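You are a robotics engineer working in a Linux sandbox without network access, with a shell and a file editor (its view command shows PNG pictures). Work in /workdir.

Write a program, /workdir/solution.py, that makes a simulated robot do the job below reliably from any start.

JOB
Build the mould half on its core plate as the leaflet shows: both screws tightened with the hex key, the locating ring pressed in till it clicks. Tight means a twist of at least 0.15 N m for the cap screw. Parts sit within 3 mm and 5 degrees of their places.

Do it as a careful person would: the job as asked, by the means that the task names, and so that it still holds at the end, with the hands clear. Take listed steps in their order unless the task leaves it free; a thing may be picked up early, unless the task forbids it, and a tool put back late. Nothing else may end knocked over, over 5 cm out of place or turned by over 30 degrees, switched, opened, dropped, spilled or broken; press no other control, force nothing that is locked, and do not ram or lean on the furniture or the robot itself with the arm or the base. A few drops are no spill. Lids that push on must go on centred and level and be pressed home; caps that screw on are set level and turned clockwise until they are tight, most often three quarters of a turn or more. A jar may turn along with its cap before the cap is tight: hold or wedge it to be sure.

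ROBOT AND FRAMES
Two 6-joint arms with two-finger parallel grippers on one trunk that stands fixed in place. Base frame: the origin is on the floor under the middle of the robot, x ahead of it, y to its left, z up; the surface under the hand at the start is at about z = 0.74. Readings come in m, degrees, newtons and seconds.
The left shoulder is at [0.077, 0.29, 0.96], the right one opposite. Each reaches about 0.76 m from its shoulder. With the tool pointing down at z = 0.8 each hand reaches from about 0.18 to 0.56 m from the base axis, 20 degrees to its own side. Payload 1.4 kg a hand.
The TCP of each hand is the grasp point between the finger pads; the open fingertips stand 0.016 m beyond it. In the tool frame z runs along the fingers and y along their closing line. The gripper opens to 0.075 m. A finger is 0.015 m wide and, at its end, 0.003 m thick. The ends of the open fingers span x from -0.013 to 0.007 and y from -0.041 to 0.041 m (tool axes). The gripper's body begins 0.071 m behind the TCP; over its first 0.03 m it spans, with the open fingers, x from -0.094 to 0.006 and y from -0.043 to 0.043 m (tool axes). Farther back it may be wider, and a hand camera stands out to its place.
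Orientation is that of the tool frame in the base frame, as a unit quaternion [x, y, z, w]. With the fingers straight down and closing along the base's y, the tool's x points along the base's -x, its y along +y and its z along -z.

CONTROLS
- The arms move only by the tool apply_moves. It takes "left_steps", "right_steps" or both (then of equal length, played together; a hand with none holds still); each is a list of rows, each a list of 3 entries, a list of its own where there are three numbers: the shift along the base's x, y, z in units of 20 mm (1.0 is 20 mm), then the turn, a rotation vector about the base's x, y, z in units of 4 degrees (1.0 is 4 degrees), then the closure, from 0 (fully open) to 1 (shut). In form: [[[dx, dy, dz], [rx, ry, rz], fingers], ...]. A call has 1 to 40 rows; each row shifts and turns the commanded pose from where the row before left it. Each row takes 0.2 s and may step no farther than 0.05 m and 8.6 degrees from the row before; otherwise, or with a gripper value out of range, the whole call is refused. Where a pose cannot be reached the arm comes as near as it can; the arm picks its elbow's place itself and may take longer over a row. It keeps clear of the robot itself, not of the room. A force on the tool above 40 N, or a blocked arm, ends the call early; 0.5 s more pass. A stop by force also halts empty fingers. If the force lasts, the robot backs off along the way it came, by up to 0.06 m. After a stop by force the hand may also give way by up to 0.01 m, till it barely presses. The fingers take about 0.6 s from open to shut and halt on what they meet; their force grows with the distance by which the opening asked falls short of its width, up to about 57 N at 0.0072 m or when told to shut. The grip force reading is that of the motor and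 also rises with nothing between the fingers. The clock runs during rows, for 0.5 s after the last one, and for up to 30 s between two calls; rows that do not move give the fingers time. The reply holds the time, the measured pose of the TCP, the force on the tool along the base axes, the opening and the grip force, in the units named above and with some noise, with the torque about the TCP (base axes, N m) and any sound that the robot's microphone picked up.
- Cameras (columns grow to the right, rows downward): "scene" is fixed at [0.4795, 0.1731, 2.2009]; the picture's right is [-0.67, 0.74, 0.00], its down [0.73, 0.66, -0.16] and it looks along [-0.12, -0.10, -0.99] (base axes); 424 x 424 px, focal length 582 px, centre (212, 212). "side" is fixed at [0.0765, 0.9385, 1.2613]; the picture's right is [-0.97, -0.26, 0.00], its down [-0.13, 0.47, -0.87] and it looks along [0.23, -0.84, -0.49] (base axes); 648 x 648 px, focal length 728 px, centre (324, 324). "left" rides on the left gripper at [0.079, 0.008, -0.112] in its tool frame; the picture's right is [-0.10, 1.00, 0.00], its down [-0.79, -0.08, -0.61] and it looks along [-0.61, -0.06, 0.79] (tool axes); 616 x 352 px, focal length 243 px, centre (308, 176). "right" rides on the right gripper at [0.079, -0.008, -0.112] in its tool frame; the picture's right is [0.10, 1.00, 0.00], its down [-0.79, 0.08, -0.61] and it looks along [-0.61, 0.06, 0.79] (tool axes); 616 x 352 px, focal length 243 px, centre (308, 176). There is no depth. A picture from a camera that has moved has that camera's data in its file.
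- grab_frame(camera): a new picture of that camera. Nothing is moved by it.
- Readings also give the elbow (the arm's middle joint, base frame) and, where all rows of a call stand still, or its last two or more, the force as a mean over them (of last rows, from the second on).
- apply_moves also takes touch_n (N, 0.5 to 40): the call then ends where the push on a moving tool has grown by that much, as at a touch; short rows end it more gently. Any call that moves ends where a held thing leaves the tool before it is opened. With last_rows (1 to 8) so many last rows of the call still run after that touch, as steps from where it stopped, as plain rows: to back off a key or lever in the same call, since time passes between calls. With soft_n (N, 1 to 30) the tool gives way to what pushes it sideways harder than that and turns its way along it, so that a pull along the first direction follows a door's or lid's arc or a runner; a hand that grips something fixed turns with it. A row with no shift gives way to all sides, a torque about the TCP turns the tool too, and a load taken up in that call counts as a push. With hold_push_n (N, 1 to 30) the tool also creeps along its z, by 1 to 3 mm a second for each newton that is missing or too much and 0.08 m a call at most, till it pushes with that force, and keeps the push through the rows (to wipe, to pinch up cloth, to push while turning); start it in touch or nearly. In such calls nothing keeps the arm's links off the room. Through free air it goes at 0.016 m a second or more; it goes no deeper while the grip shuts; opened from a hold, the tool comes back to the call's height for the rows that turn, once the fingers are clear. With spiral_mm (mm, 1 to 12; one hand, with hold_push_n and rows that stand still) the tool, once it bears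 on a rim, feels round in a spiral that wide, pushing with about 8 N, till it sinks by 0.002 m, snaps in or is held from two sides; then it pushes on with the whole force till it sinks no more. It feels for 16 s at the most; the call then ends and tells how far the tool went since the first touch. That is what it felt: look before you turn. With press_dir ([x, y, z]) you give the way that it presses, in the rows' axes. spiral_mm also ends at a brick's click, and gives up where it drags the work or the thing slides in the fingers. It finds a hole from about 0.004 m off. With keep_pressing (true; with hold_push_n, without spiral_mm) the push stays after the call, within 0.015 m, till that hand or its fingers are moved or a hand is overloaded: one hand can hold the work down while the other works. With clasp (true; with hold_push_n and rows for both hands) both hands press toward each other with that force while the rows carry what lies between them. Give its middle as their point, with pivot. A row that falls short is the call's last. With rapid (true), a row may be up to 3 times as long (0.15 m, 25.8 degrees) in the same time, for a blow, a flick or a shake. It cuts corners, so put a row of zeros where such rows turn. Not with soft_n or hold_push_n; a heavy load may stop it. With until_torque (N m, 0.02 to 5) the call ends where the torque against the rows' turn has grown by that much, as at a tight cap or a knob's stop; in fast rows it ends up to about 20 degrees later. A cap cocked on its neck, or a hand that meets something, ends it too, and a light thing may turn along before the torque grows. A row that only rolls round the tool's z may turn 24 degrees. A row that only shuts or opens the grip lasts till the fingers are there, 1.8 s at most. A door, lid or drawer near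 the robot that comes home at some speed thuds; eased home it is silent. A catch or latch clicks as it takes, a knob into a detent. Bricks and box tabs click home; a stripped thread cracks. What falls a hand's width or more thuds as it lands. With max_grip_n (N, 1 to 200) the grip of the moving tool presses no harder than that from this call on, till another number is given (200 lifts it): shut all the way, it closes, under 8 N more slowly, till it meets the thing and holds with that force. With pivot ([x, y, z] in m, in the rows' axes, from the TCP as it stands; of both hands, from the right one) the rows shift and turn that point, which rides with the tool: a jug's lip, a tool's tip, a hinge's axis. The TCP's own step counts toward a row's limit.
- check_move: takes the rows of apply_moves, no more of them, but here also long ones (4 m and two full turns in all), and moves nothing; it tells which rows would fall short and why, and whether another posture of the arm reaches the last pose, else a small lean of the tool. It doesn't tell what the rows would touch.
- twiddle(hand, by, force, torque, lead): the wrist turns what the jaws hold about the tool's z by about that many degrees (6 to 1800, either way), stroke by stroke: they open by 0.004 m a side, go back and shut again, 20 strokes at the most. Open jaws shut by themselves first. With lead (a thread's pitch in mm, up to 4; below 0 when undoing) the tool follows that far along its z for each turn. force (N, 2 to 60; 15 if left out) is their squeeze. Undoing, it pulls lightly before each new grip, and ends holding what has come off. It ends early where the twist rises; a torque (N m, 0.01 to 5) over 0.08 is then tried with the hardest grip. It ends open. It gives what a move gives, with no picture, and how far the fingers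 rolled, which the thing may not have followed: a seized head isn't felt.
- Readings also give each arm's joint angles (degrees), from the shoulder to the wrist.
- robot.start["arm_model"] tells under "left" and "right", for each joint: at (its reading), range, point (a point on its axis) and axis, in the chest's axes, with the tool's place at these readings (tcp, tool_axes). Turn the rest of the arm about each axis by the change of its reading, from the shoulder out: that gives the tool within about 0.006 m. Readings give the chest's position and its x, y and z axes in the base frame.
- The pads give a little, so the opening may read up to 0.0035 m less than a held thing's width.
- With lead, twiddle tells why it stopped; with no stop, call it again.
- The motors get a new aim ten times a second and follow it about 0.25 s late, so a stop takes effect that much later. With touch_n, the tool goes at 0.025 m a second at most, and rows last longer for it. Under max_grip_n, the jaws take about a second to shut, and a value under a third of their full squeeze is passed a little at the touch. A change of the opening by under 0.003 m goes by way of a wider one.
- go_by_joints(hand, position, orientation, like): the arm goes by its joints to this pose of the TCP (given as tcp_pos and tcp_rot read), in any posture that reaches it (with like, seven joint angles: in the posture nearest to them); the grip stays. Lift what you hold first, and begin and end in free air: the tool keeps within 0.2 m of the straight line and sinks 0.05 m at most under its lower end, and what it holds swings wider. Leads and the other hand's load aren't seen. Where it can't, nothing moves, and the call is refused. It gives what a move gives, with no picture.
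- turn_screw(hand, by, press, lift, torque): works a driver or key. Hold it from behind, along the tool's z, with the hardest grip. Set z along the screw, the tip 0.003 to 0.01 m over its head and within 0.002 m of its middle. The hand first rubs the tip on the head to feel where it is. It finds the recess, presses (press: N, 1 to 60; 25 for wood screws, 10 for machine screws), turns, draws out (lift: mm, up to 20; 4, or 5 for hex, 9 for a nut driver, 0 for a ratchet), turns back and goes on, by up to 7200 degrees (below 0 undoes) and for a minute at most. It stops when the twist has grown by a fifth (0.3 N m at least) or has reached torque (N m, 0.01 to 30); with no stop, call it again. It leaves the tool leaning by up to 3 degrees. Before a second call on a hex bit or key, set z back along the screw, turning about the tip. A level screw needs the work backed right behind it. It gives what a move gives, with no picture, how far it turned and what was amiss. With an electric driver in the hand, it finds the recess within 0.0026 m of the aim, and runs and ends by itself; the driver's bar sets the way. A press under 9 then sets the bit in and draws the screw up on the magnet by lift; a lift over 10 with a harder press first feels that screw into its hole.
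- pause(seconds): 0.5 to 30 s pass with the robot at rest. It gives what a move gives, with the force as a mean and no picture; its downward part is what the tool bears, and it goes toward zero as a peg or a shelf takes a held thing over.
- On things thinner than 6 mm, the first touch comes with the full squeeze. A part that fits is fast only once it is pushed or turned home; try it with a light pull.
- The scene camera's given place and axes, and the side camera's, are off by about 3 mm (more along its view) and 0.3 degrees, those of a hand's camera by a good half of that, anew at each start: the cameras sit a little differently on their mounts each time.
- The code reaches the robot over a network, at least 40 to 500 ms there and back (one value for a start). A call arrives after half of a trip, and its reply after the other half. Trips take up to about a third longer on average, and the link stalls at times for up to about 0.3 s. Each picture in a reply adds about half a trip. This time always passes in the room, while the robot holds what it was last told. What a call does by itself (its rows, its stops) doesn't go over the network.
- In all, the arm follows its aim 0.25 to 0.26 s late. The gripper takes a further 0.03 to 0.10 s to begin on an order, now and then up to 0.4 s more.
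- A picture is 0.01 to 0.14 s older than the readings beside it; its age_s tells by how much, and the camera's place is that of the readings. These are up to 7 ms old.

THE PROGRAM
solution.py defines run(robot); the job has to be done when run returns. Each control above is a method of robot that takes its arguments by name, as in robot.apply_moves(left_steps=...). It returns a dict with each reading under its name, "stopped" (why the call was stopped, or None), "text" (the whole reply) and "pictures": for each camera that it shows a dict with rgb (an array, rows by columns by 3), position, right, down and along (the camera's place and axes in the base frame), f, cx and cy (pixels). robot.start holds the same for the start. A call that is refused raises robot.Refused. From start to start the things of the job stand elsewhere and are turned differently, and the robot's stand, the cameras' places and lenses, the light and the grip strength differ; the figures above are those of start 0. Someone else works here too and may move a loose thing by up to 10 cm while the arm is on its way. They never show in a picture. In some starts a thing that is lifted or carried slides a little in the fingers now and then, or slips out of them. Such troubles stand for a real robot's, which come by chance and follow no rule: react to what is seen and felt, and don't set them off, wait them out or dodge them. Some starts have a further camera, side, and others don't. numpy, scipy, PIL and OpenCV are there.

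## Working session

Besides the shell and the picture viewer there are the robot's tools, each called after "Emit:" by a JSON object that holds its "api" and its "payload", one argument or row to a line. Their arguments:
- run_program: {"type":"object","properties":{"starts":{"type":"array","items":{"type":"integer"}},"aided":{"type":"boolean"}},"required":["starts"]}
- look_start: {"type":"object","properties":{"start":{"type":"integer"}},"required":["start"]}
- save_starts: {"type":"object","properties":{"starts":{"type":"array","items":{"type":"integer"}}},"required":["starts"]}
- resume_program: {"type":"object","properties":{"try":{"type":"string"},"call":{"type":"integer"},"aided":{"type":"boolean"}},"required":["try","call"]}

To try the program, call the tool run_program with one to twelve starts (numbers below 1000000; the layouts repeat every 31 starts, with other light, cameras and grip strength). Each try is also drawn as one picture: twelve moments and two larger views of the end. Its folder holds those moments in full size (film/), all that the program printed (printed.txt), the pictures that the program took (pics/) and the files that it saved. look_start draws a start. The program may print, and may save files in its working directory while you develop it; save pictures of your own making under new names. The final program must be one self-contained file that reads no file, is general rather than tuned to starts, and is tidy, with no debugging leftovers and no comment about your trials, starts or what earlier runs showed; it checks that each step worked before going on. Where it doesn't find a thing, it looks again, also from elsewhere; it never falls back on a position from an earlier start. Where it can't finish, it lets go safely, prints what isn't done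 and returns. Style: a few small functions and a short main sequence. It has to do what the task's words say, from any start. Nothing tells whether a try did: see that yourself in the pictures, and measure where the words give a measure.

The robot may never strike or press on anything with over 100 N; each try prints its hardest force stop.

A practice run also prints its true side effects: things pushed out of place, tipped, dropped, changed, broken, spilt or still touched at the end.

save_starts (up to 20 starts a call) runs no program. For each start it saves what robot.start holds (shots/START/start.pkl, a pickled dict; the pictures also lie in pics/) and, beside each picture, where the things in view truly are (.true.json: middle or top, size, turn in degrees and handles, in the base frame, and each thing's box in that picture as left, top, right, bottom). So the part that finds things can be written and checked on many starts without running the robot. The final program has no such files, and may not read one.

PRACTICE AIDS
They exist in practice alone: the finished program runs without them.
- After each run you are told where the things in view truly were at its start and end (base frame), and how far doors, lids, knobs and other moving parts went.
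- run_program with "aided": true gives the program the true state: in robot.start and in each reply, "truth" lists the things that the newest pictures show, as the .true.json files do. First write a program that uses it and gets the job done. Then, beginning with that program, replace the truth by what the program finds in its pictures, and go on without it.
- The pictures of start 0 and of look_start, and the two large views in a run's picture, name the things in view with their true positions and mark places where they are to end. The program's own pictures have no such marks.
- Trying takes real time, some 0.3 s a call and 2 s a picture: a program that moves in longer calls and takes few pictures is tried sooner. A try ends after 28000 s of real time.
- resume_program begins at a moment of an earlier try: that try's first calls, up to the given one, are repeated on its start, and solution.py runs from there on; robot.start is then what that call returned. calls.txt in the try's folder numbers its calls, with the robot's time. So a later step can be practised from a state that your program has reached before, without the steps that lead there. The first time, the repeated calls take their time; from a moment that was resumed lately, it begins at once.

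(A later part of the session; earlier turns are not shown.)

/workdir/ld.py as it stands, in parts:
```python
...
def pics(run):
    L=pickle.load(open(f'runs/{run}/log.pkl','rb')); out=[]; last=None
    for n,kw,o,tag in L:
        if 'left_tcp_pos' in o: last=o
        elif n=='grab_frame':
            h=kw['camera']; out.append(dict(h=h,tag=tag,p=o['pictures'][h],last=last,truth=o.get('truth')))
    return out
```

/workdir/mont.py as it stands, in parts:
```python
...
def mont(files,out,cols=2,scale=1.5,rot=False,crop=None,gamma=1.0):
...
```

View /workdir/v/a.png

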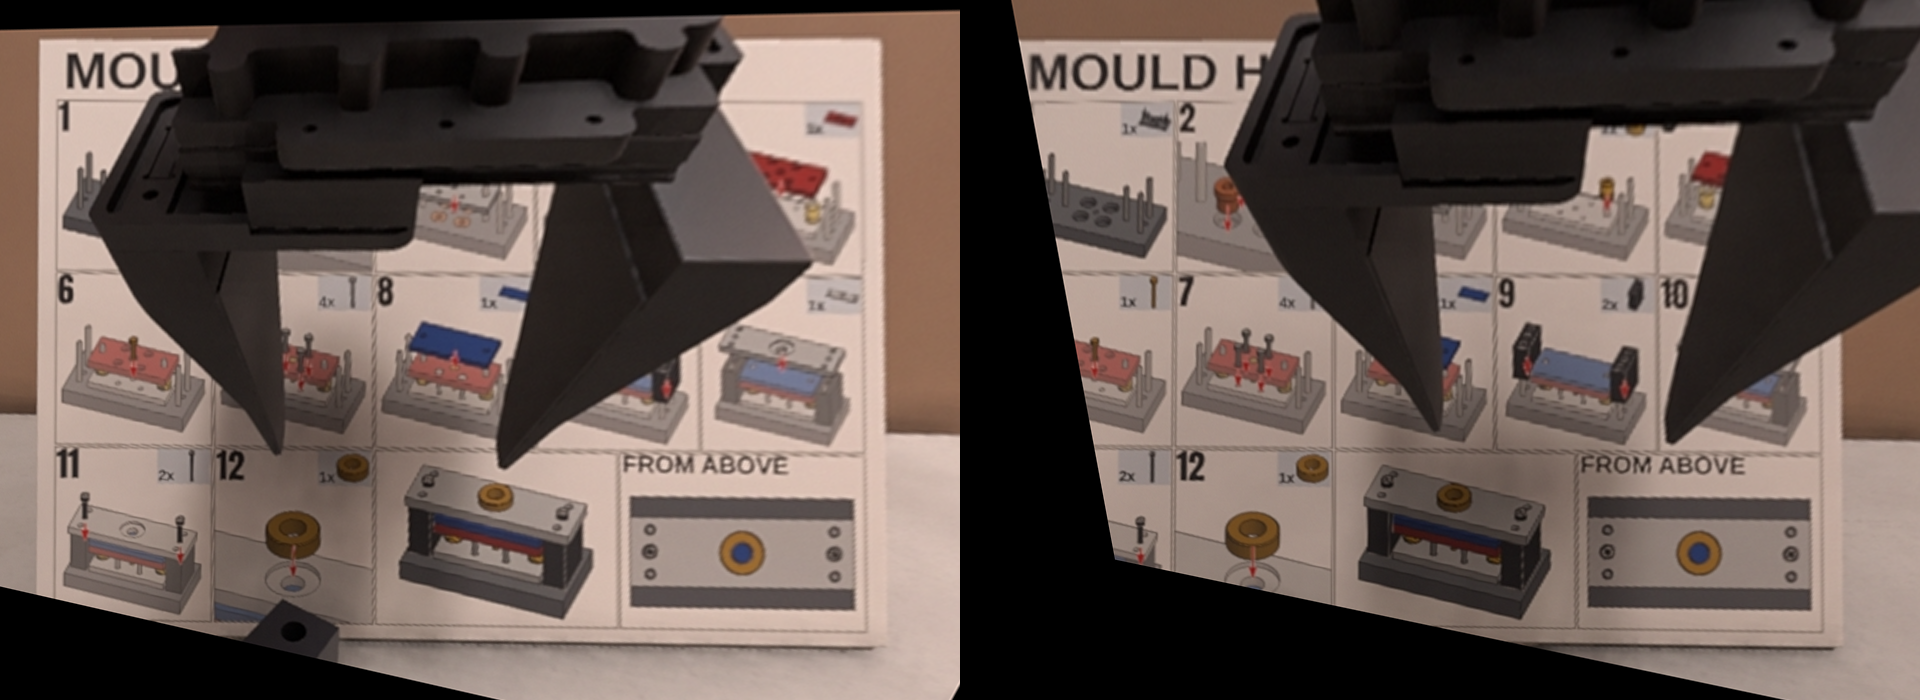

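View /workdir/v/b.png

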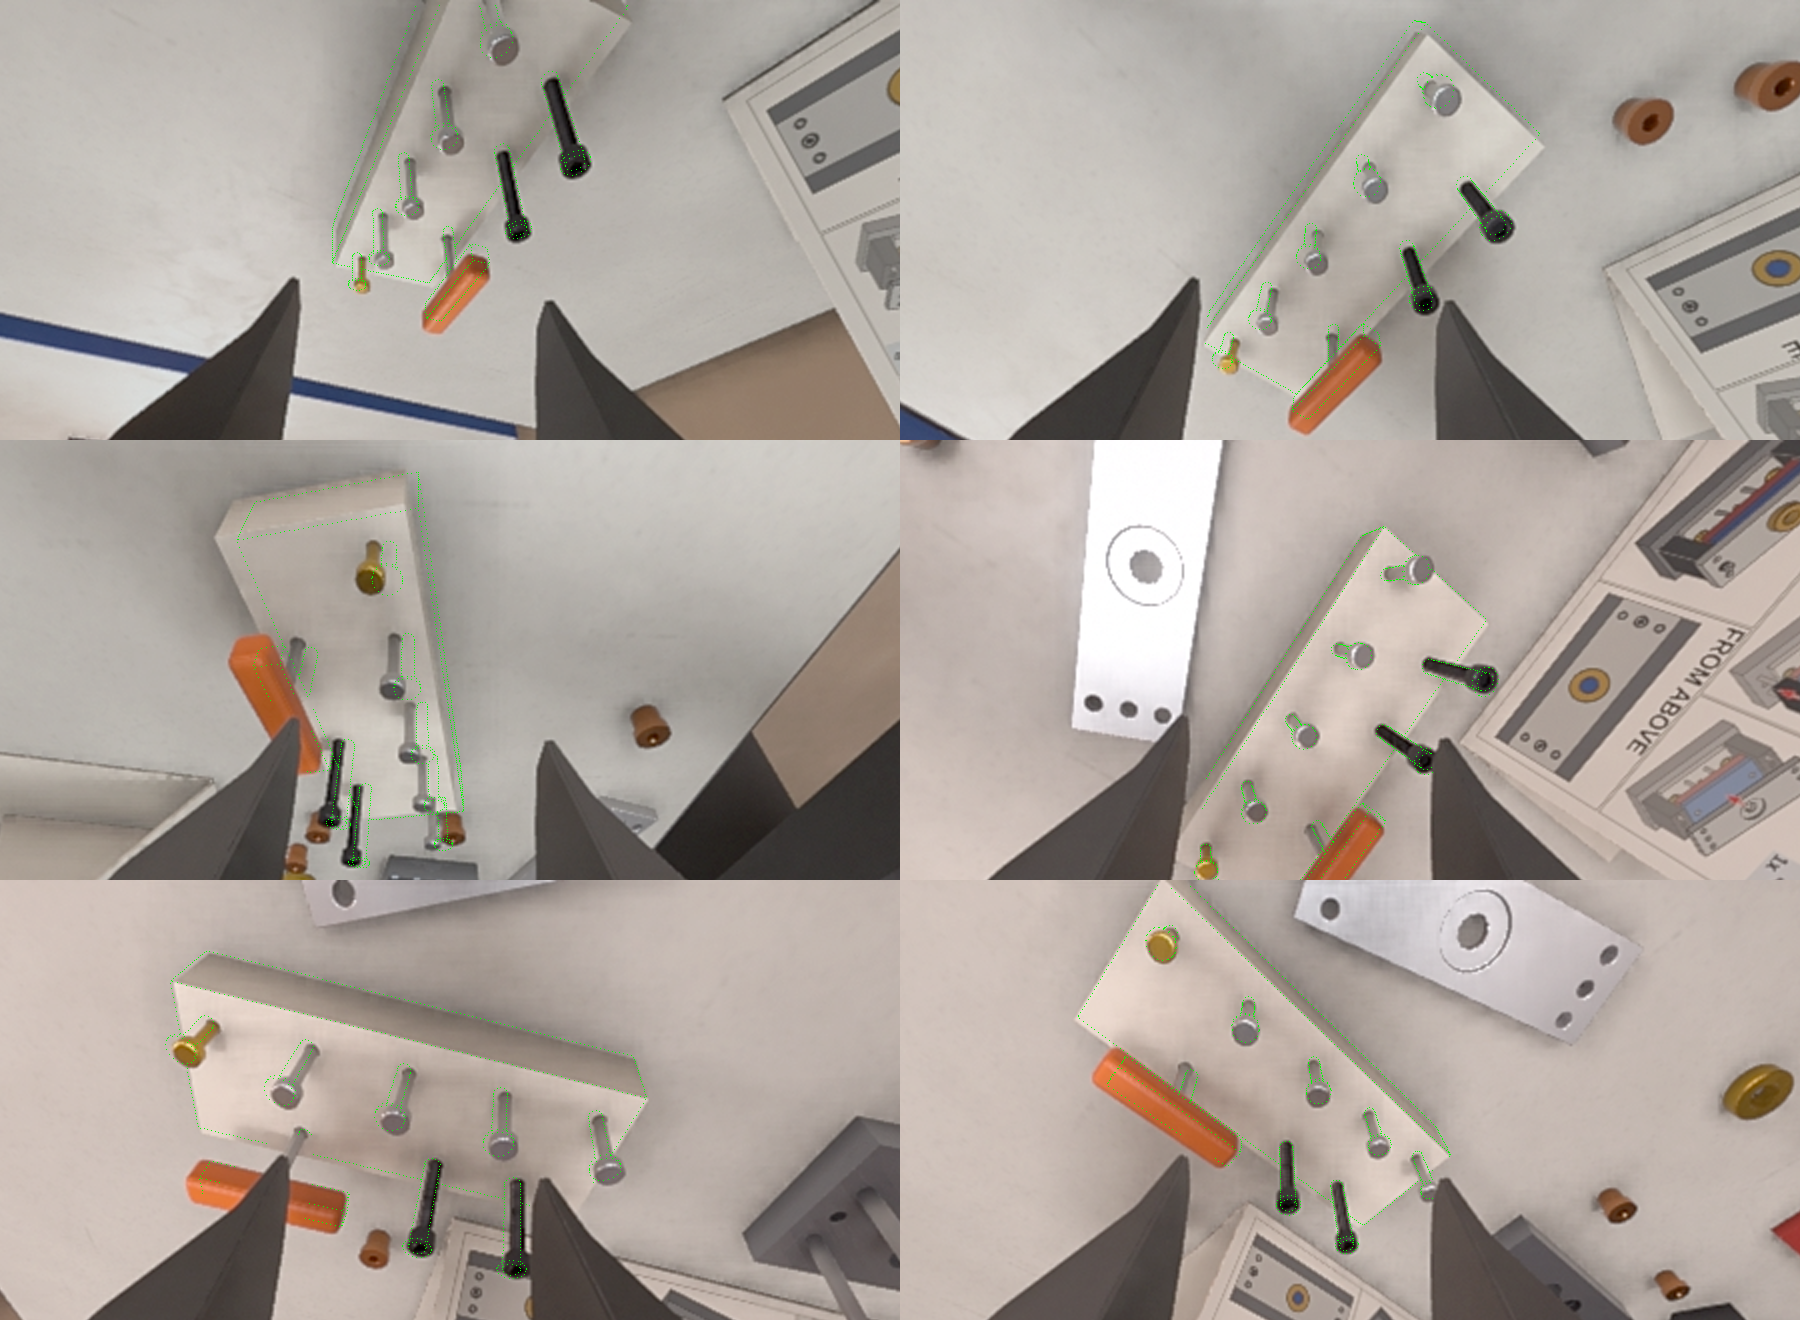

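```bash
cd /workdir && ls -la && cat kin0.py && cat exlib2.py
```

```text
total 548
drwxr-xr-x  7 agent agent   4096 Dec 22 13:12 .
drwxr-xr-x 22 root  root    4096 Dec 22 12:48 ..
-rw-r--r--  1 agent agent   3812 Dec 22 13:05 ba.py
-rw-r--r--  1 agent agent   2912 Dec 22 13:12 cal0.py
-rw-r--r--  1 agent agent 452609 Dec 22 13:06 corefits.pkl
-rw-r--r--  1 agent agent   1540 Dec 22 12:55 exlib.py
-rw-r--r--  1 agent agent   1620 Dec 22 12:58 exlib2.py
-rw-r--r--  1 agent agent   1801 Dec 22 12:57 kin0.py
-rw-r--r--  1 agent agent    435 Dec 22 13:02 ld.py
-rw-r--r--  1 agent agent    803 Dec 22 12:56 mont.py
-rw-r--r--  1 agent agent    809 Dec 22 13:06 o1
drwxr-xr-x  2 agent agent   4096 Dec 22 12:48 pics
drwxr-xr-x 10 agent agent   4096 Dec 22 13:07 runs
drwxr-xr-x 33 agent agent   4096 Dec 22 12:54 shots
-rw-r--r--  1 agent agent   5684 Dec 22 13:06 solution.py
drwxr-xr-x  3 agent agent   4096 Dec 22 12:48 start0
-rw-r--r--  1 agent agent    780 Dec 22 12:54 stats.py
-rw-r--r--  1 agent agent    608 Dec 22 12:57 t1.py
-rw-r--r--  1 agent agent    380 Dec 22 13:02 t2.py
-rw-r--r--  1 agent agent   1413 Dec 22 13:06 t3.py
-rw-r--r--  1 agent agent   2407 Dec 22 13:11 t4.py
-rw-r--r--  1 agent agent   1219 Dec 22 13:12 t5.py
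-rw-r--r--  1 agent agent   1253 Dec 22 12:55 tops.py
drwxr-xr-x  2 agent agent   4096 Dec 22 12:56 v
-rw-r--r--  1 agent agent   6289 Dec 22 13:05 vis0.py
import numpy as np
from scipy.spatial.transform import Rotation as Rot
def T(p=(0,0,0),R=None):
    M=np.eye(4); M[:3,3]=p
    if R is not None: M[:3,:3]=R
    return M
def rot(axis,deg):
    return T(R=Rot.from_euler(axis,deg,degrees=True).as_matrix())
SIDE={'left':1,'right':-1}
def canon(h,q):
    s=SIDE[h]
    return np.array([-s*q[0],q[1],q[3],q[4],-s*(q[5]-90),-s*q[6]])
def links(h,q,L=(.06,.3,.96,.02,.264,.245,.06,.074,.1662,.0443)):
    A=[T((L[0],SIDE[h]*L[1],L[2]))@rot('z',q[0])]
    A.append(A[-1]@T((L[3],0,0))@rot('y',q[1]))
    A.append(A[-1]@T((0,0,L[4]))@rot('y',q[2]))
    A.append(A[-1]@T((-L[6],0,L[5]))@rot('y',q[3]))
    A.append(A[-1]@T((0,0,L[7]))@rot('x',q[4]))
    A.append(A[-1]@rot('z',q[5]))
    A.append(A[-1]@T((L[9],0,L[8])))
    return A
def fk(h,q,**k): return links(h,q,**k)[-1]
def ik(h,M):
    R=M[:3,:3]; w=M[:3,3]-R@[.0443,0,.1662]-[.06,SIDE[h]*.3,.96]
    a=np.arctan2(w[1],w[0]); Z=rot('z',-np.degrees(a))[:3,:3]
    R=Z@R; w=Z@w
    z=R[:,2]; pitch=np.arctan2(z[0],z[2])%(2*np.pi); q5=-np.arcsin(z[1]); q6=np.arctan2(R[1,0],R[1,1])
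    r=w[0]-.074*np.sin(pitch)-.02; hh=w[2]-.074*np.cos(pitch)
    d=np.hypot(r,hh); l1=.264; l2=np.hypot(.245,.06)
    c=(d*d-l1*l1-l2*l2)/(2*l1*l2)
    e=np.arccos(np.clip(c,-1,1))
    q2=np.arctan2(r,hh)-np.arctan2(l2*np.sin(e),l1+l2*np.cos(e)); q3=e+np.arctan2(.06,.245)
    q=np.degrees([a,q2,q3,pitch-q2-q3,q5,q6])
    ok=d<.508 and abs(q[3])<85 and abs(q[4])<85 and abs(q[5])<114 and q[2]<170
    return q,ok
def readT(o,h): return T(o[h+'_tcp_pos'],Rot.from_quat(o[h+'_tcp_rot']).as_matrix())
def camT(p): return T(p['position'],Rot.from_matrix(np.array([p['right'],p['down'],p['along']]).T).as_matrix())
def diff(A,B): return np.r_[(A[:3,3]-B[:3,3])*1e3,Rot.from_matrix(A[:3,:3]@B[:3,:3].T).as_rotvec(degrees=True)]
import pickle, time, os
np.set_printoptions(precision=2,suppress=True,linewidth=170)
LOG=[]
class Ex:
    def __init__(s,robot):
        s.r=robot; s.last=robot.start; s.grip={'left':0.,'right':0.}; LOG.append(('start',{},robot.start,None))
        s.cmd={h:readT(s.last,h) for h in SIDE}; s.tag=None; s.truth=robot.start.get('truth')
    def call(s,name,**kw):
        t=time.time()
        out=getattr(s.r,name)(**kw)
        LOG.append((name,kw,out,s.tag))
        if 'left_tcp_pos' in out: s.last=out
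        if out.get('truth'): s.truth=out['truth']
        s.dt=time.time()-t
        return out
    def pose(s,h): return readT(s.last,h)
    def go(s,h,M,step=.03,ang=7,still=0,quiet=False,**kw):
        e=diff(M,s.cmd[h]); d=e[:3]/1e3; w=e[3:]
        n=int(max(1,np.ceil(np.linalg.norm(d)/step),np.ceil(np.linalg.norm(w)/ang)))
        rows=[[(d/n/.02).tolist(),(w/n/4).tolist(),s.grip[h]]]*n+[[[0,0,0],[0,0,0],s.grip[h]]]*still
        o=s.call('apply_moves',**{h+'_steps':rows},**kw); s.cmd[h]=M.copy()
        if not quiet or o['stopped']: s.show(h,'go')
        return o
    def show(s,h,w):
        o=s.last
        print(h,w,s.pose(h)[:3,3]*1e3,'err',diff(s.pose(h),s.cmd[h]),'F',o[h+'_ft_force'],'w',o[h+'_gripper_width'],'stop',o['stopped'],'t',o['time'],'real %.1f'%s.dt)
    def pause(s,h,t): s.call('pause',seconds=t); s.show(h,'pause')
    def pic(s,c): return s.call('grab_frame',camera=c)
    def save(s): pickle.dump(LOG,open('log.pkl','wb'))
    def thing(s,n): return [t for t in s.truth if t['name']==n]
def down(p,yaw=0,tilt=0,lean=0): return T(p)@rot('z',yaw)@rot('x',lean)@rot('y',180-tilt)
```

```bash
cd /workdir && cat vis0.py && cat cal0.py && cat ld.py && cat mont.py
```

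```text
import numpy as np,cv2
from kin0 import *
from scipy.ndimage import map_coordinates
inv=np.linalg.inv
def ap(M,P): return P@M[:3,:3].T+M[:3,3]
def tw(x): return T(x[:3],Rot.from_rotvec(x[3:],degrees=True).as_matrix())
def circle(x,y,z,r,n):
    a=(np.arange(n)+.5)*2*np.pi/n; c,s=np.cos(a),np.sin(a)
    return np.c_[x+r*c,y+r*s,z+0*a,-s,c,0*a]
def seg(a,b,n):
    a,b=np.array(a,float),np.array(b,float); t=((np.arange(n)+.5)/n)[:,None]
    return np.c_[a+t*(b-a),0*t+(b-a)/np.linalg.norm(b-a)]
def outline(S,S0,eye,step=2.):
    out=[]
    for s,s0 in zip(S,S0):
        k=s[0]
        if k=='hole': out.append(circle(*s[1:],max(12,int(6.3*s0[4]/step))))
        elif k=='cyl':
            _,x,y,z0,z1,r=s; n=max(12,int(6.3*s0[5]/step))
            out+=[circle(x,y,z0,r,n),circle(x,y,z1,r,n)]
            d=np.hypot(eye[0]-x,eye[1]-y); a=np.arctan2(eye[1]-y,eye[0]-x); b=np.arccos(min(1,r/d))
            for t in (a+b,a-b): out.append(seg((x+r*np.cos(t),y+r*np.sin(t),z0),(x+r*np.cos(t),y+r*np.sin(t),z1),max(1,int((s0[4]-s0[3])/step))))
        else:
            _,x,y,z0,z1,sx,sy=s; C=[(x+i*sx/2,y+j*sy/2) for i,j in ((1,1),(-1,1),(-1,-1),(1,-1))]
            for i in range(4):
                for z in (z0,z1): out.append(seg((*C[i],z),(*C[(i+1)%4],z),int(s0[5+i%2]/step)))
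                out.append(seg((*C[i],z0),(*C[i],z1),max(1,int((s0[4]-s0[3])/step))))
    return np.vstack(out)
def planes(s):
    if s[0]=='cyl':
        a=np.arange(16)*np.pi/8; n=np.c_[np.cos(a),np.sin(a),0*a]; d=n[:,:2]@s[1:3]+s[5]*.98
    else:
        n=np.array([[1,0,0],[-1,0,0],[0,1,0],[0,-1,0.]]); d=n[:,:2]@s[1:3]+np.array([s[5],s[5],s[6],s[6]])/2
    return np.r_[n,[[0,0,1],[0,0,-1]]],np.r_[d,s[4],-s[3]]
def hidden(P,eye,S,m=-.15):
    H=np.zeros(len(P),bool)
    for s in S:
        if s[0]=='hole': continue
        n,d=planes(s); den=(P-eye)@n.T; den[np.abs(den)<1e-9]=1e-9; t=(d+m-n@eye)/den
        H|=np.maximum(np.where(den<0,t,0).max(1),0)<np.minimum(np.where(den>0,t,1).min(1),1)
    return H
MASK={}
def gmask(h):
    if h not in MASK:
        m=np.zeros((352,616),'u1')
        poly=np.array([(120,258),(232,138),(250,138),(250,280),(300,280),(300,245),(374,243),(360,128),(378,128),(480,210),(505,255),(450,352),(170,352)])
        if h=='right': poly=np.c_[616-poly[:,0],poly[:,1]]
        cv2.fillPoly(m,[poly.astype('i4')],1); MASK[h]=m>0
    return MASK[h]
class Pic:
    def __init__(s,p,h):
        s.p=p; s.h=h; s.f=p['f']; s.c=np.array([p['cx'],p['cy']])-.5; s.C=camT(p); s.C[:3,3]*=1e3
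        import os; gam=float(os.environ.get('GAM',1)); im=(128/gam*(p['rgb']/128.)**gam).astype('f4'); im=cv2.GaussianBlur(im,(0,0),.5)
        s.g=np.concatenate([cv2.Scharr(im,-1,1,0),cv2.Scharr(im,-1,0,1)],2)/32
        s.mask=gmask(h) if h in SIDE else np.zeros(im.shape[:2],bool)
    def proj(s,P): return s.c+s.f*P[...,:2]/P[...,2:]
    def pts(s,M,E):
        P=ap(M,E[:,:3]); u=s.proj(P); t=s.proj(P+.01*E[:,3:]@M[:3,:3].T)-u; L=np.linalg.norm(t,axis=1,keepdims=True); t/=L
        return P,u,np.c_[-t[:,1],t[:,0]],L[:,0]*100
    def vis(s,M,S,E,others=()):
        P,u,n,L=s.pts(M,E); H,W=s.mask.shape
        ok=(P[:,2]>20)&(u[:,0]>2)&(u[:,1]>2)&(u[:,0]<W-3)&(u[:,1]<H-3)
        ok[ok]=~s.mask[u[ok,1].astype(int),u[ok,0].astype(int)]
        return ok&~hidden(E[:,:3],inv(M)[:3,3],S)
    def grad(s,u,n):
        x,y=u[...,0].astype('f4'),u[...,1].astype('f4')
        gx=cv2.remap(s.g[...,:3].copy(),x,y,cv2.INTER_CUBIC); gy=cv2.remap(s.g[...,3:].copy(),x,y,cv2.INTER_CUBIC)
        n=n[:,None,:,None]
        return np.linalg.norm(gx*n[:,:,0]+gy*n[:,:,1],axis=-1),np.linalg.norm(gy*n[:,:,0]-gx*n[:,:,1],axis=-1)
    def shift(s,M,S,R=30,rolls=(-4,-2,0,2,4)):
        best=(-1,M)
        for a in rolls:
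            M1=rot('z',a)@M; E=outline(S,S,inv(M1)[:3,3],3); E=E[s.vis(M1,S,E)]
            if len(E)<10: continue
            P,u,n,L=s.pts(M1,E)
            d=np.mgrid[-R:R+1:2,-R:R+1:2].reshape(2,-1).T/s.f
            Q=Rot.from_rotvec(np.c_[-d[:,1],d[:,0],0*d[:,0]]).as_matrix()
            gn,gt=s.grad(s.proj(np.einsum('kij,nj->nki',Q,P)),n); sc=((gn**2-gt**2)/(gn**2+gt**2+16)).mean(0); k=sc.argmax()
            if sc[k]>best[0]: best=(sc[k],T(R=Q[k])@M1)
        return best[1]
    def edges(s,u,n,R):
        o=np.arange(-R-1,R+1.01,.5); gn,gt=s.grad(u[:,None]+o[None,:,None]*n[:,None],n)
        g=gn[:,1:-1]; pk=(g>=gn[:,:-2])&(g>gn[:,2:])&(g>1.5*gt[:,1:-1])&(g>1.5)
        sc=pk*np.sqrt(g)*np.exp(-(o[1:-1]/R)**2); k=sc.argmax(1); i=np.arange(len(u)); a,b,c=gn[i,k],gn[i,k+1],gn[i,k+2]
        off=o[k+1]+.25*(a-c)/np.minimum(a-2*b+c,-1e-6)*pk[i,k]
        return off,pk[i,k]*b*b/(b*b+16)
    def jac(s,M,P,n):
        G=s.f/P[:,2:]*np.c_[n,-(n*P[:,:2]).sum(1)/P[:,2]]
        return np.c_[G,np.cross(P-M[:3,3],G)*np.pi/180]
    def fit(s,M,S,Rs=(8,6,5,4,3,3,2,2,2,2),prior=(20,5)):
        M=M.copy()
        for R in Rs:
            E=outline(S,S,inv(M)[:3,3]); v=s.vis(M,S,E)
            if v.sum()<10: return M,0,9,0
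            P,u,n,L=s.pts(M,E[v]); off,w=s.edges(u,n,R); J=s.jac(M,P,n); x=np.zeros(6)
            for _ in range(5):
                W=w*np.minimum(1,L)/(1+((off-J@x)/(R/5))**2)**2
                x=np.linalg.solve(J.T*W@J+np.diag(1/np.repeat(prior,3)**2),J.T@(W*off))
            M=T(M[:3,3])@tw(x)@T(R=M[:3,:3])
        s.res=(v,u+off[:,None]*n,n,W)
        return M,(w*(np.abs(off)<1)).mean(),np.sqrt((W*off**2).sum()/W.sum()),v.sum()
    def draw(s,items,k=2,im=None):
        if im is None: im=cv2.resize((255*(s.p['rgb'][...,::-1]/255.)**.7).astype('u1'),None,fx=k,fy=k,interpolation=cv2.INTER_CUBIC)
        for M,S in items:
            E=outline(S,S,inv(M)[:3,3]); E=E[s.vis(M,S,E)]
            for x,y in (s.pts(M,E)[1]+.5)*k: im[int(y),int(x)]=(0,255,0)
        return im
PM=(1,-1)
D0=dict(ch=22.,ix=18.,iy=14.,ir=11.8,gx=48.,gr=4.,gh=82.,px=76.,py=17.,pr=4.,ph=93.,sr=4.,cr=3.5)
def shapes(D):
    d=type('d',(),D); o={}
    o['core plate']=[('box',0,0,0,d.ch,180,90),('hole',0,0,d.ch,d.cr)]+[('hole',i*d.ix,j*d.iy,d.ch,d.ir) for i in PM for j in PM]+[('hole',i*d.px,0,d.ch,d.sr) for i in PM]+[('cyl',i*d.gx,0,d.ch,d.gh,d.gr) for i in PM]+[('cyl',i*d.px,j*d.py,d.ch,d.ph,d.pr) for i in PM for j in PM]
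    return o
def truthT(t): return T((t['centre'][0]*1e3,t['centre'][1]*1e3,t['foot_top_z'][0]*1e3))@rot('z',t['yaw'])
from ld import *; from vis0 import *
from scipy.optimize import least_squares
V=pickle.load(open('corefits.pkl','rb'))
MOUNT={h:T((.079,.008*s,-.1124))@rot('z',90+5.6*s)@rot('x',-37.7) for h,s in SIDE.items()}
def grav(h,q):
    A=links(h,q); pts=[(1.5,(A[1][:3,3]+A[2][:3,3])/2,1),(1.,(A[2][:3,3]+A[3][:3,3])/2,2),(.47,(A[3][:3,3]+A[4][:3,3])/2,3),(.4,A[4][:3,3],4),(.7,(A[5]@[0,0,.07,1])[:3],5)]
    ax=[2,1,1,1,0,2]
    return np.array([sum(np.cross(p-A[j][:3,3],[0,0,-9.81*m])@A[j][:3,ax[j]] for m,p,k in pts if k>=j) for j in range(6)])
mm=np.array([.001,.001,.001,1,1,1])
def model(h,x,q,g,d=0):
    B=T((.06,.3*SIDE[h],.9))
    return B@tw(x[18:24]*mm)@inv(B)@fk(h,q+x[:6]+x[6:12]*g-d*np.array([.13,0,0,0,.04,.04]))@MOUNT[h]@tw(x[12:18]*mm)
X={}
for r in ('005_start13','005_start4','005_start5','005_start0'):
  for h in SIDE:
    Q=[];Cs=[];G=[]
    for v in V:
        if v[0]==r and v[1]==h:
            C=v[2].copy(); C[:3,3]/=1e3; Q.append(ik(h,C@inv(MOUNT[h]))[0]); C=v[4]@inv(v[3]); C[:3,3]/=1e3; Cs.append(C); G.append(grav(h,Q[-1]))
    Q=np.array(Q); Dq=np.tanh(np.diff(Q,axis=0,prepend=[[30*SIDE[h],0,0,0,0,0]])/.5)
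    def res(x,full=False):
        e=np.array([diff(model(h,x,q,g,d)@T((0,-.04,.18)),C@T((0,-.04,.18))) for q,C,g,d in zip(Q,Cs,G,Dq)])
        if full: return e
        return np.r_[(e/[.3,.3,.3,.1,.1,.1]).ravel(),x[:6]/3,(x[6:12]-[0,.05,.08,.2,.2,0])/[1,.1,.1,.3,.3,1],x[12:15]/2,x[15:18]/.2,x[18:]/[2,2,2,.7,.7,.1]]
    s=least_squares(res,np.zeros(24),max_nfev=4); X[r,h]=s.x
    if __name__=='__main__': print(r,h,res(s.x,True).std(0),'\n   ',s.x[:6],s.x[7:11],s.x[12:15],s.x[18:23])
def calC(r,h,p):
    q=ik(h,camT(p)@inv(MOUNT[h]))[0]; C=model(h,X[r,h],q,grav(h,q)); C[:3,3]*=1e3; return C
def tri(obs):
    A=np.zeros((3,3)); b=np.zeros(3)
    for C,u,v in obs:
        d=C[:3,:3]@[(u-308)/243.3,(v-176)/243.3,1]; d/=np.linalg.norm(d); Pm=np.eye(3)-np.outer(d,d); A+=Pm; b+=Pm@C[:3,3]
    return np.linalg.solve(A,b)
if __name__=='__main__':
    import json
    def C(n): return calC('005_start4',n[4:],json.load(open(f'runs/004_start4/pics/{n}.json')))
    def ro(n,x,y): return C(n),616-x/1.5,352-y/1.5
    TL=tri([ro('010_left',136,8),ro('017_left',148,197)]); TR=tri([ro('010_left',727,14),ro('017_left',786,166),ro('008_left',843,33)])
    BR=tri([ro('010_left',868,407),ro('013_left',741,463),(C('037_right'),561/1.5,100),(C('022_left'),312,350/1.5)])
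    print(TL,TR,BR,np.linalg.norm(TL-TR),np.linalg.norm(TR-BR))
    ex=(TR-TL)/np.linalg.norm(TR-TL); ey=(BR-TR)/np.linalg.norm(BR-TR)
    u,v=np.meshgrid(np.arange(-20,460,.5),np.arange(-20,330,.5)); P=TL+u[...,None]*ex+v[...,None]*ey; ims=[]
    for n in ('010_left','013_left'):
        Q=ap(inv(C(n)),P); ims.append(cv2.remap(cv2.imread(f'runs/004_start4/pics/{n}.png'),(307.5+243.3*Q[...,0]/Q[...,2]).astype('f4'),(175.5+243.3*Q[...,1]/Q[...,2]).astype('f4'),cv2.INTER_CUBIC))
    mont(ims,'v/a.png',2,1)
import pickle,numpy as np,cv2
from kin0 import *
from mont import mont
np.set_printoptions(precision=2,suppress=True,linewidth=170)
def pics(run):
    L=pickle.load(open(f'runs/{run}/log.pkl','rb')); out=[]; last=None
    for n,kw,o,tag in L:
        if 'left_tcp_pos' in o: last=o
        elif n=='grab_frame':
            h=kw['camera']; out.append(dict(h=h,tag=tag,p=o['pictures'][h],last=last,truth=o.get('truth')))
    return out
import sys,cv2,numpy as np
def mont(files,out,cols=2,scale=1.5,rot=False,crop=None,gamma=1.0):
    ims=[]
    for f in files:
        im=cv2.imread(f) if isinstance(f,str) else f
        if crop: im=im[crop[1]:crop[3],crop[0]:crop[2]]
        if rot: im=im[::-1,::-1]
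        if gamma!=1: im=(255*(im/255.)**gamma).astype('u1')
        im=cv2.resize(im,None,fx=scale,fy=scale,interpolation=cv2.INTER_CUBIC)
        if isinstance(f,str): cv2.putText(im,f.split('/')[-1][:-4],(3,14),0,.5,(0,255,255),1)
        ims.append(im)
    H=max(i.shape[0] for i in ims); W=max(i.shape[1] for i in ims)
    ims=[np.pad(i,((0,H-i.shape[0]),(0,W-i.shape[1]),(0,0))) for i in ims]
    while len(ims)%cols: ims.append(ims[0]*0)
    cv2.imwrite(out,np.vstack([np.hstack(ims[i:i+cols]) for i in range(0,len(ims),cols)]))
```

View /workdir/start0/pics/000_side.png

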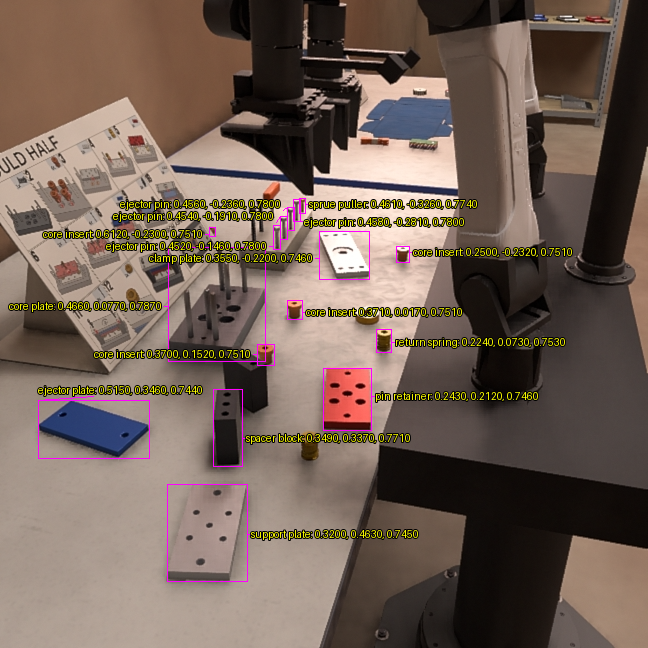

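```bash
cd /workdir && python -c "
from ld import *
import cv2
P=pics('005_start0')
print([(i,p['h'],p['tag']) for i,p in enumerate(P)])
ims=[p['p']['rgb'][...,::-1].copy() for p in P]
mont([ims[i] for i in (1,5,len(P)//2,len(P)-3)],'v/a.png',2,1.3)
mont(['shots/%d/pics/000_scene.png'%i for i in (0,16,20,29)],'v/b.png',2,1.7)
"; ls shots/0 shots/0/pics; cat solution.py | tail -45
```

```text
[(0, 'scene', None), (1, 'left', 'core plate'), (2, 'left', 'core plate'), (3, 'left', 'core plate'), (4, 'left', 'core plate'), (5, 'left', 'core plate'), (6, 'left', 'core plate'), (7, 'left', 'core plate'), (8, 'left', 'core plate'), (9, 'left', 'core plate'), (10, 'left', 'core plate'), (11, 'left', 'core plate'), (12, 'left', 'core plate'), (13, 'left', 'support plate'), (14, 'left', 'support plate'), (15, 'left', 'support plate'), (16, 'left', 'pin retainer'), (17, 'left', 'pin retainer'), (18, 'left', 'pin retainer'), (19, 'left', 'ejector plate'), (20, 'left', 'ejector plate'), (21, 'left', 'ejector plate'), (22, 'left', 'return spring'), (23, 'left', 'return spring'), (24, 'left', 'return spring'), (25, 'left', 'spacer block'), (26, 'left', 'spacer block'), (27, 'left', 'spacer block'), (28, 'right', 'core plate'), (29, 'right', 'core plate'), (30, 'right', 'core plate'), (31, 'right', 'core plate'), (32, 'right', 'core plate'), (33, 'right', 'core plate'), (34, 'right', 'core plate'), (35, 'right', 'core plate'), (36, 'right', 'core plate'), (37, 'right', 'core plate'), (38, 'right', 'core plate'), (39, 'right', 'core plate'), (40, 'right', 'clamp plate'), (41, 'right', 'clamp plate'), (42, 'right', 'clamp plate'), (43, 'right', 'core insert'), (44, 'right', 'core insert'), (45, 'right', 'core insert'), (46, 'right', 'ejector pin'), (47, 'right', 'ejector pin'), (48, 'right',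 'ejector pin'), (49, 'right', 'ejector pin'), (50, 'right', 'ejector pin'), (51, 'right', 'ejector pin')]
shots/0:
pics
start.pkl

shots/0/pics:
000_left.json
000_left.png
000_left.true.json
000_right.json
000_right.png
000_right.true.json
000_scene.json
000_scene.png
000_scene.true.json
000_side.json
000_side.png
000_side.true.json
    def show(s,h,w):
        o=s.last
        print(h,w,s.pose(h)[:3,3]*1e3,'err',diff(s.pose(h),s.cmd[h]),'F',o[h+'_ft_force'],'w',o[h+'_gripper_width'],'stop',o['stopped'],'t',o['time'],'real %.1f'%s.dt)
    def pause(s,h,t): s.call('pause',seconds=t); s.show(h,'pause')
    def pic(s,c): return s.call('grab_frame',camera=c)
    def save(s): pickle.dump(LOG,open('log.pkl','wb'))
    def thing(s,n): return [t for t in s.truth if t['name']==n]
def down(p,yaw=0,tilt=0,lean=0): return T(p)@rot('z',yaw)@rot('x',lean)@rot('y',180-tilt)
import sys
def path(e,h,Ms,**kw):
    rows=[]
    for M in Ms:
        d=diff(M,e.cmd[h]); rows.append([(d[:3]/20).tolist(),(d[3:]/4).tolist(),e.grip[h]]); e.cmd[h]=M
    return e.call('apply_moves',**{h+'_steps':rows},**kw)
def run(robot):
    sys.stdout=open('out.txt','w')
    e=Ex(robot); rng=np.random.default_rng(1)
    home={h:down((.25,.45*SIDE[h],.96),30*SIDE[h]) for h in SIDE}
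    try:
        for h in SIDE: e.go(h,home[h])
        h='left'; M=down((.42,.1,.88),-30,10); e.go(h,M); q0=ik(h,M)[0]
        e.tag='loop'
        for a in list(range(1,9))+list(range(7,-9,-1))+list(range(-7,1)):
            q=q0+a*.1*np.array([1,1,-1,2,2,2]); o=path(e,h,[fk(h,q)]*2); print('loop',a,ik(h,e.pose(h))[0]-q0,canon(h,o[h+'_joint angles'])-q0,o[h+'_ft_force'],o[h+'_moment'])
        for amp,n in ((0,0),(.6,8),(1.,12),(.6,16)):
          for k in range(5):
            path(e,h,[fk(h,q0+rng.normal(size=6)*1.)]*3+[fk(h,q0+(-1)**i*amp*(1-i/n)*np.array([1,1,-1,1.5,1.5,1.5])) for i in range(n)]+[M,M]); e.show(h,f'dither {amp} {n}')
        for k in range(4):
            path(e,h,[fk(h,q0+rng.normal(size=6)*1.)]*3+[T((0,0,z/1e3))@M for z in (15,15,12,9,6,4,2,1,0,0)]); e.show(h,f'above')
        for k in range(4):
            path(e,h,[T((0,0,-k/500-z/1e3))@M for z in (1,2,2)]); e.show(h,f'on')
        e.tag='fingers'
        e.go('right',down((.33,-.06,.98),75,25))
        for yaw,g in ((0,0),(0,1),(-45,1),(-90,1),(-90,.5),(-90,0),(0,0),(70,0)):
            e.grip['left']=g; e.go('left',down((.38,.10,.9),yaw,0),still=4); e.pic('right'); e.pic('left')
            if 'side' in robot.start['pictures']: e.pic('side')
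        e.go('right',home['right']); e.tag='push'
        t=e.thing('core plate')[0]; W=T(t['centre'][:2]+[.74])@rot('z',t['yaw'])
        if W[1,0]<0: W=W@rot('z',180)
        if abs(W[1,0])>.7:
            e.grip[h]=1; yaw=np.degrees(np.arctan2(W[1,0],W[0,0]))-90
            e.go(h,down((W@[.105,0,.15,1])[:3],yaw),still=3); e.go(h,down((W@[.105,0,.032,1])[:3],yaw),step=.01); e.pic(h)
            for x in range(100,55,-5): e.go(h,down((W@[x/1e3,0,.032,1])[:3],yaw),step=.003,still=2)
            e.pic(h); e.go(h,down((W@[.105,0,.04,1])[:3],yaw)); e.go(h,down((W@[.105,0,.15,1])[:3],yaw))
    finally: e.save(); sys.stdout.flush()
```

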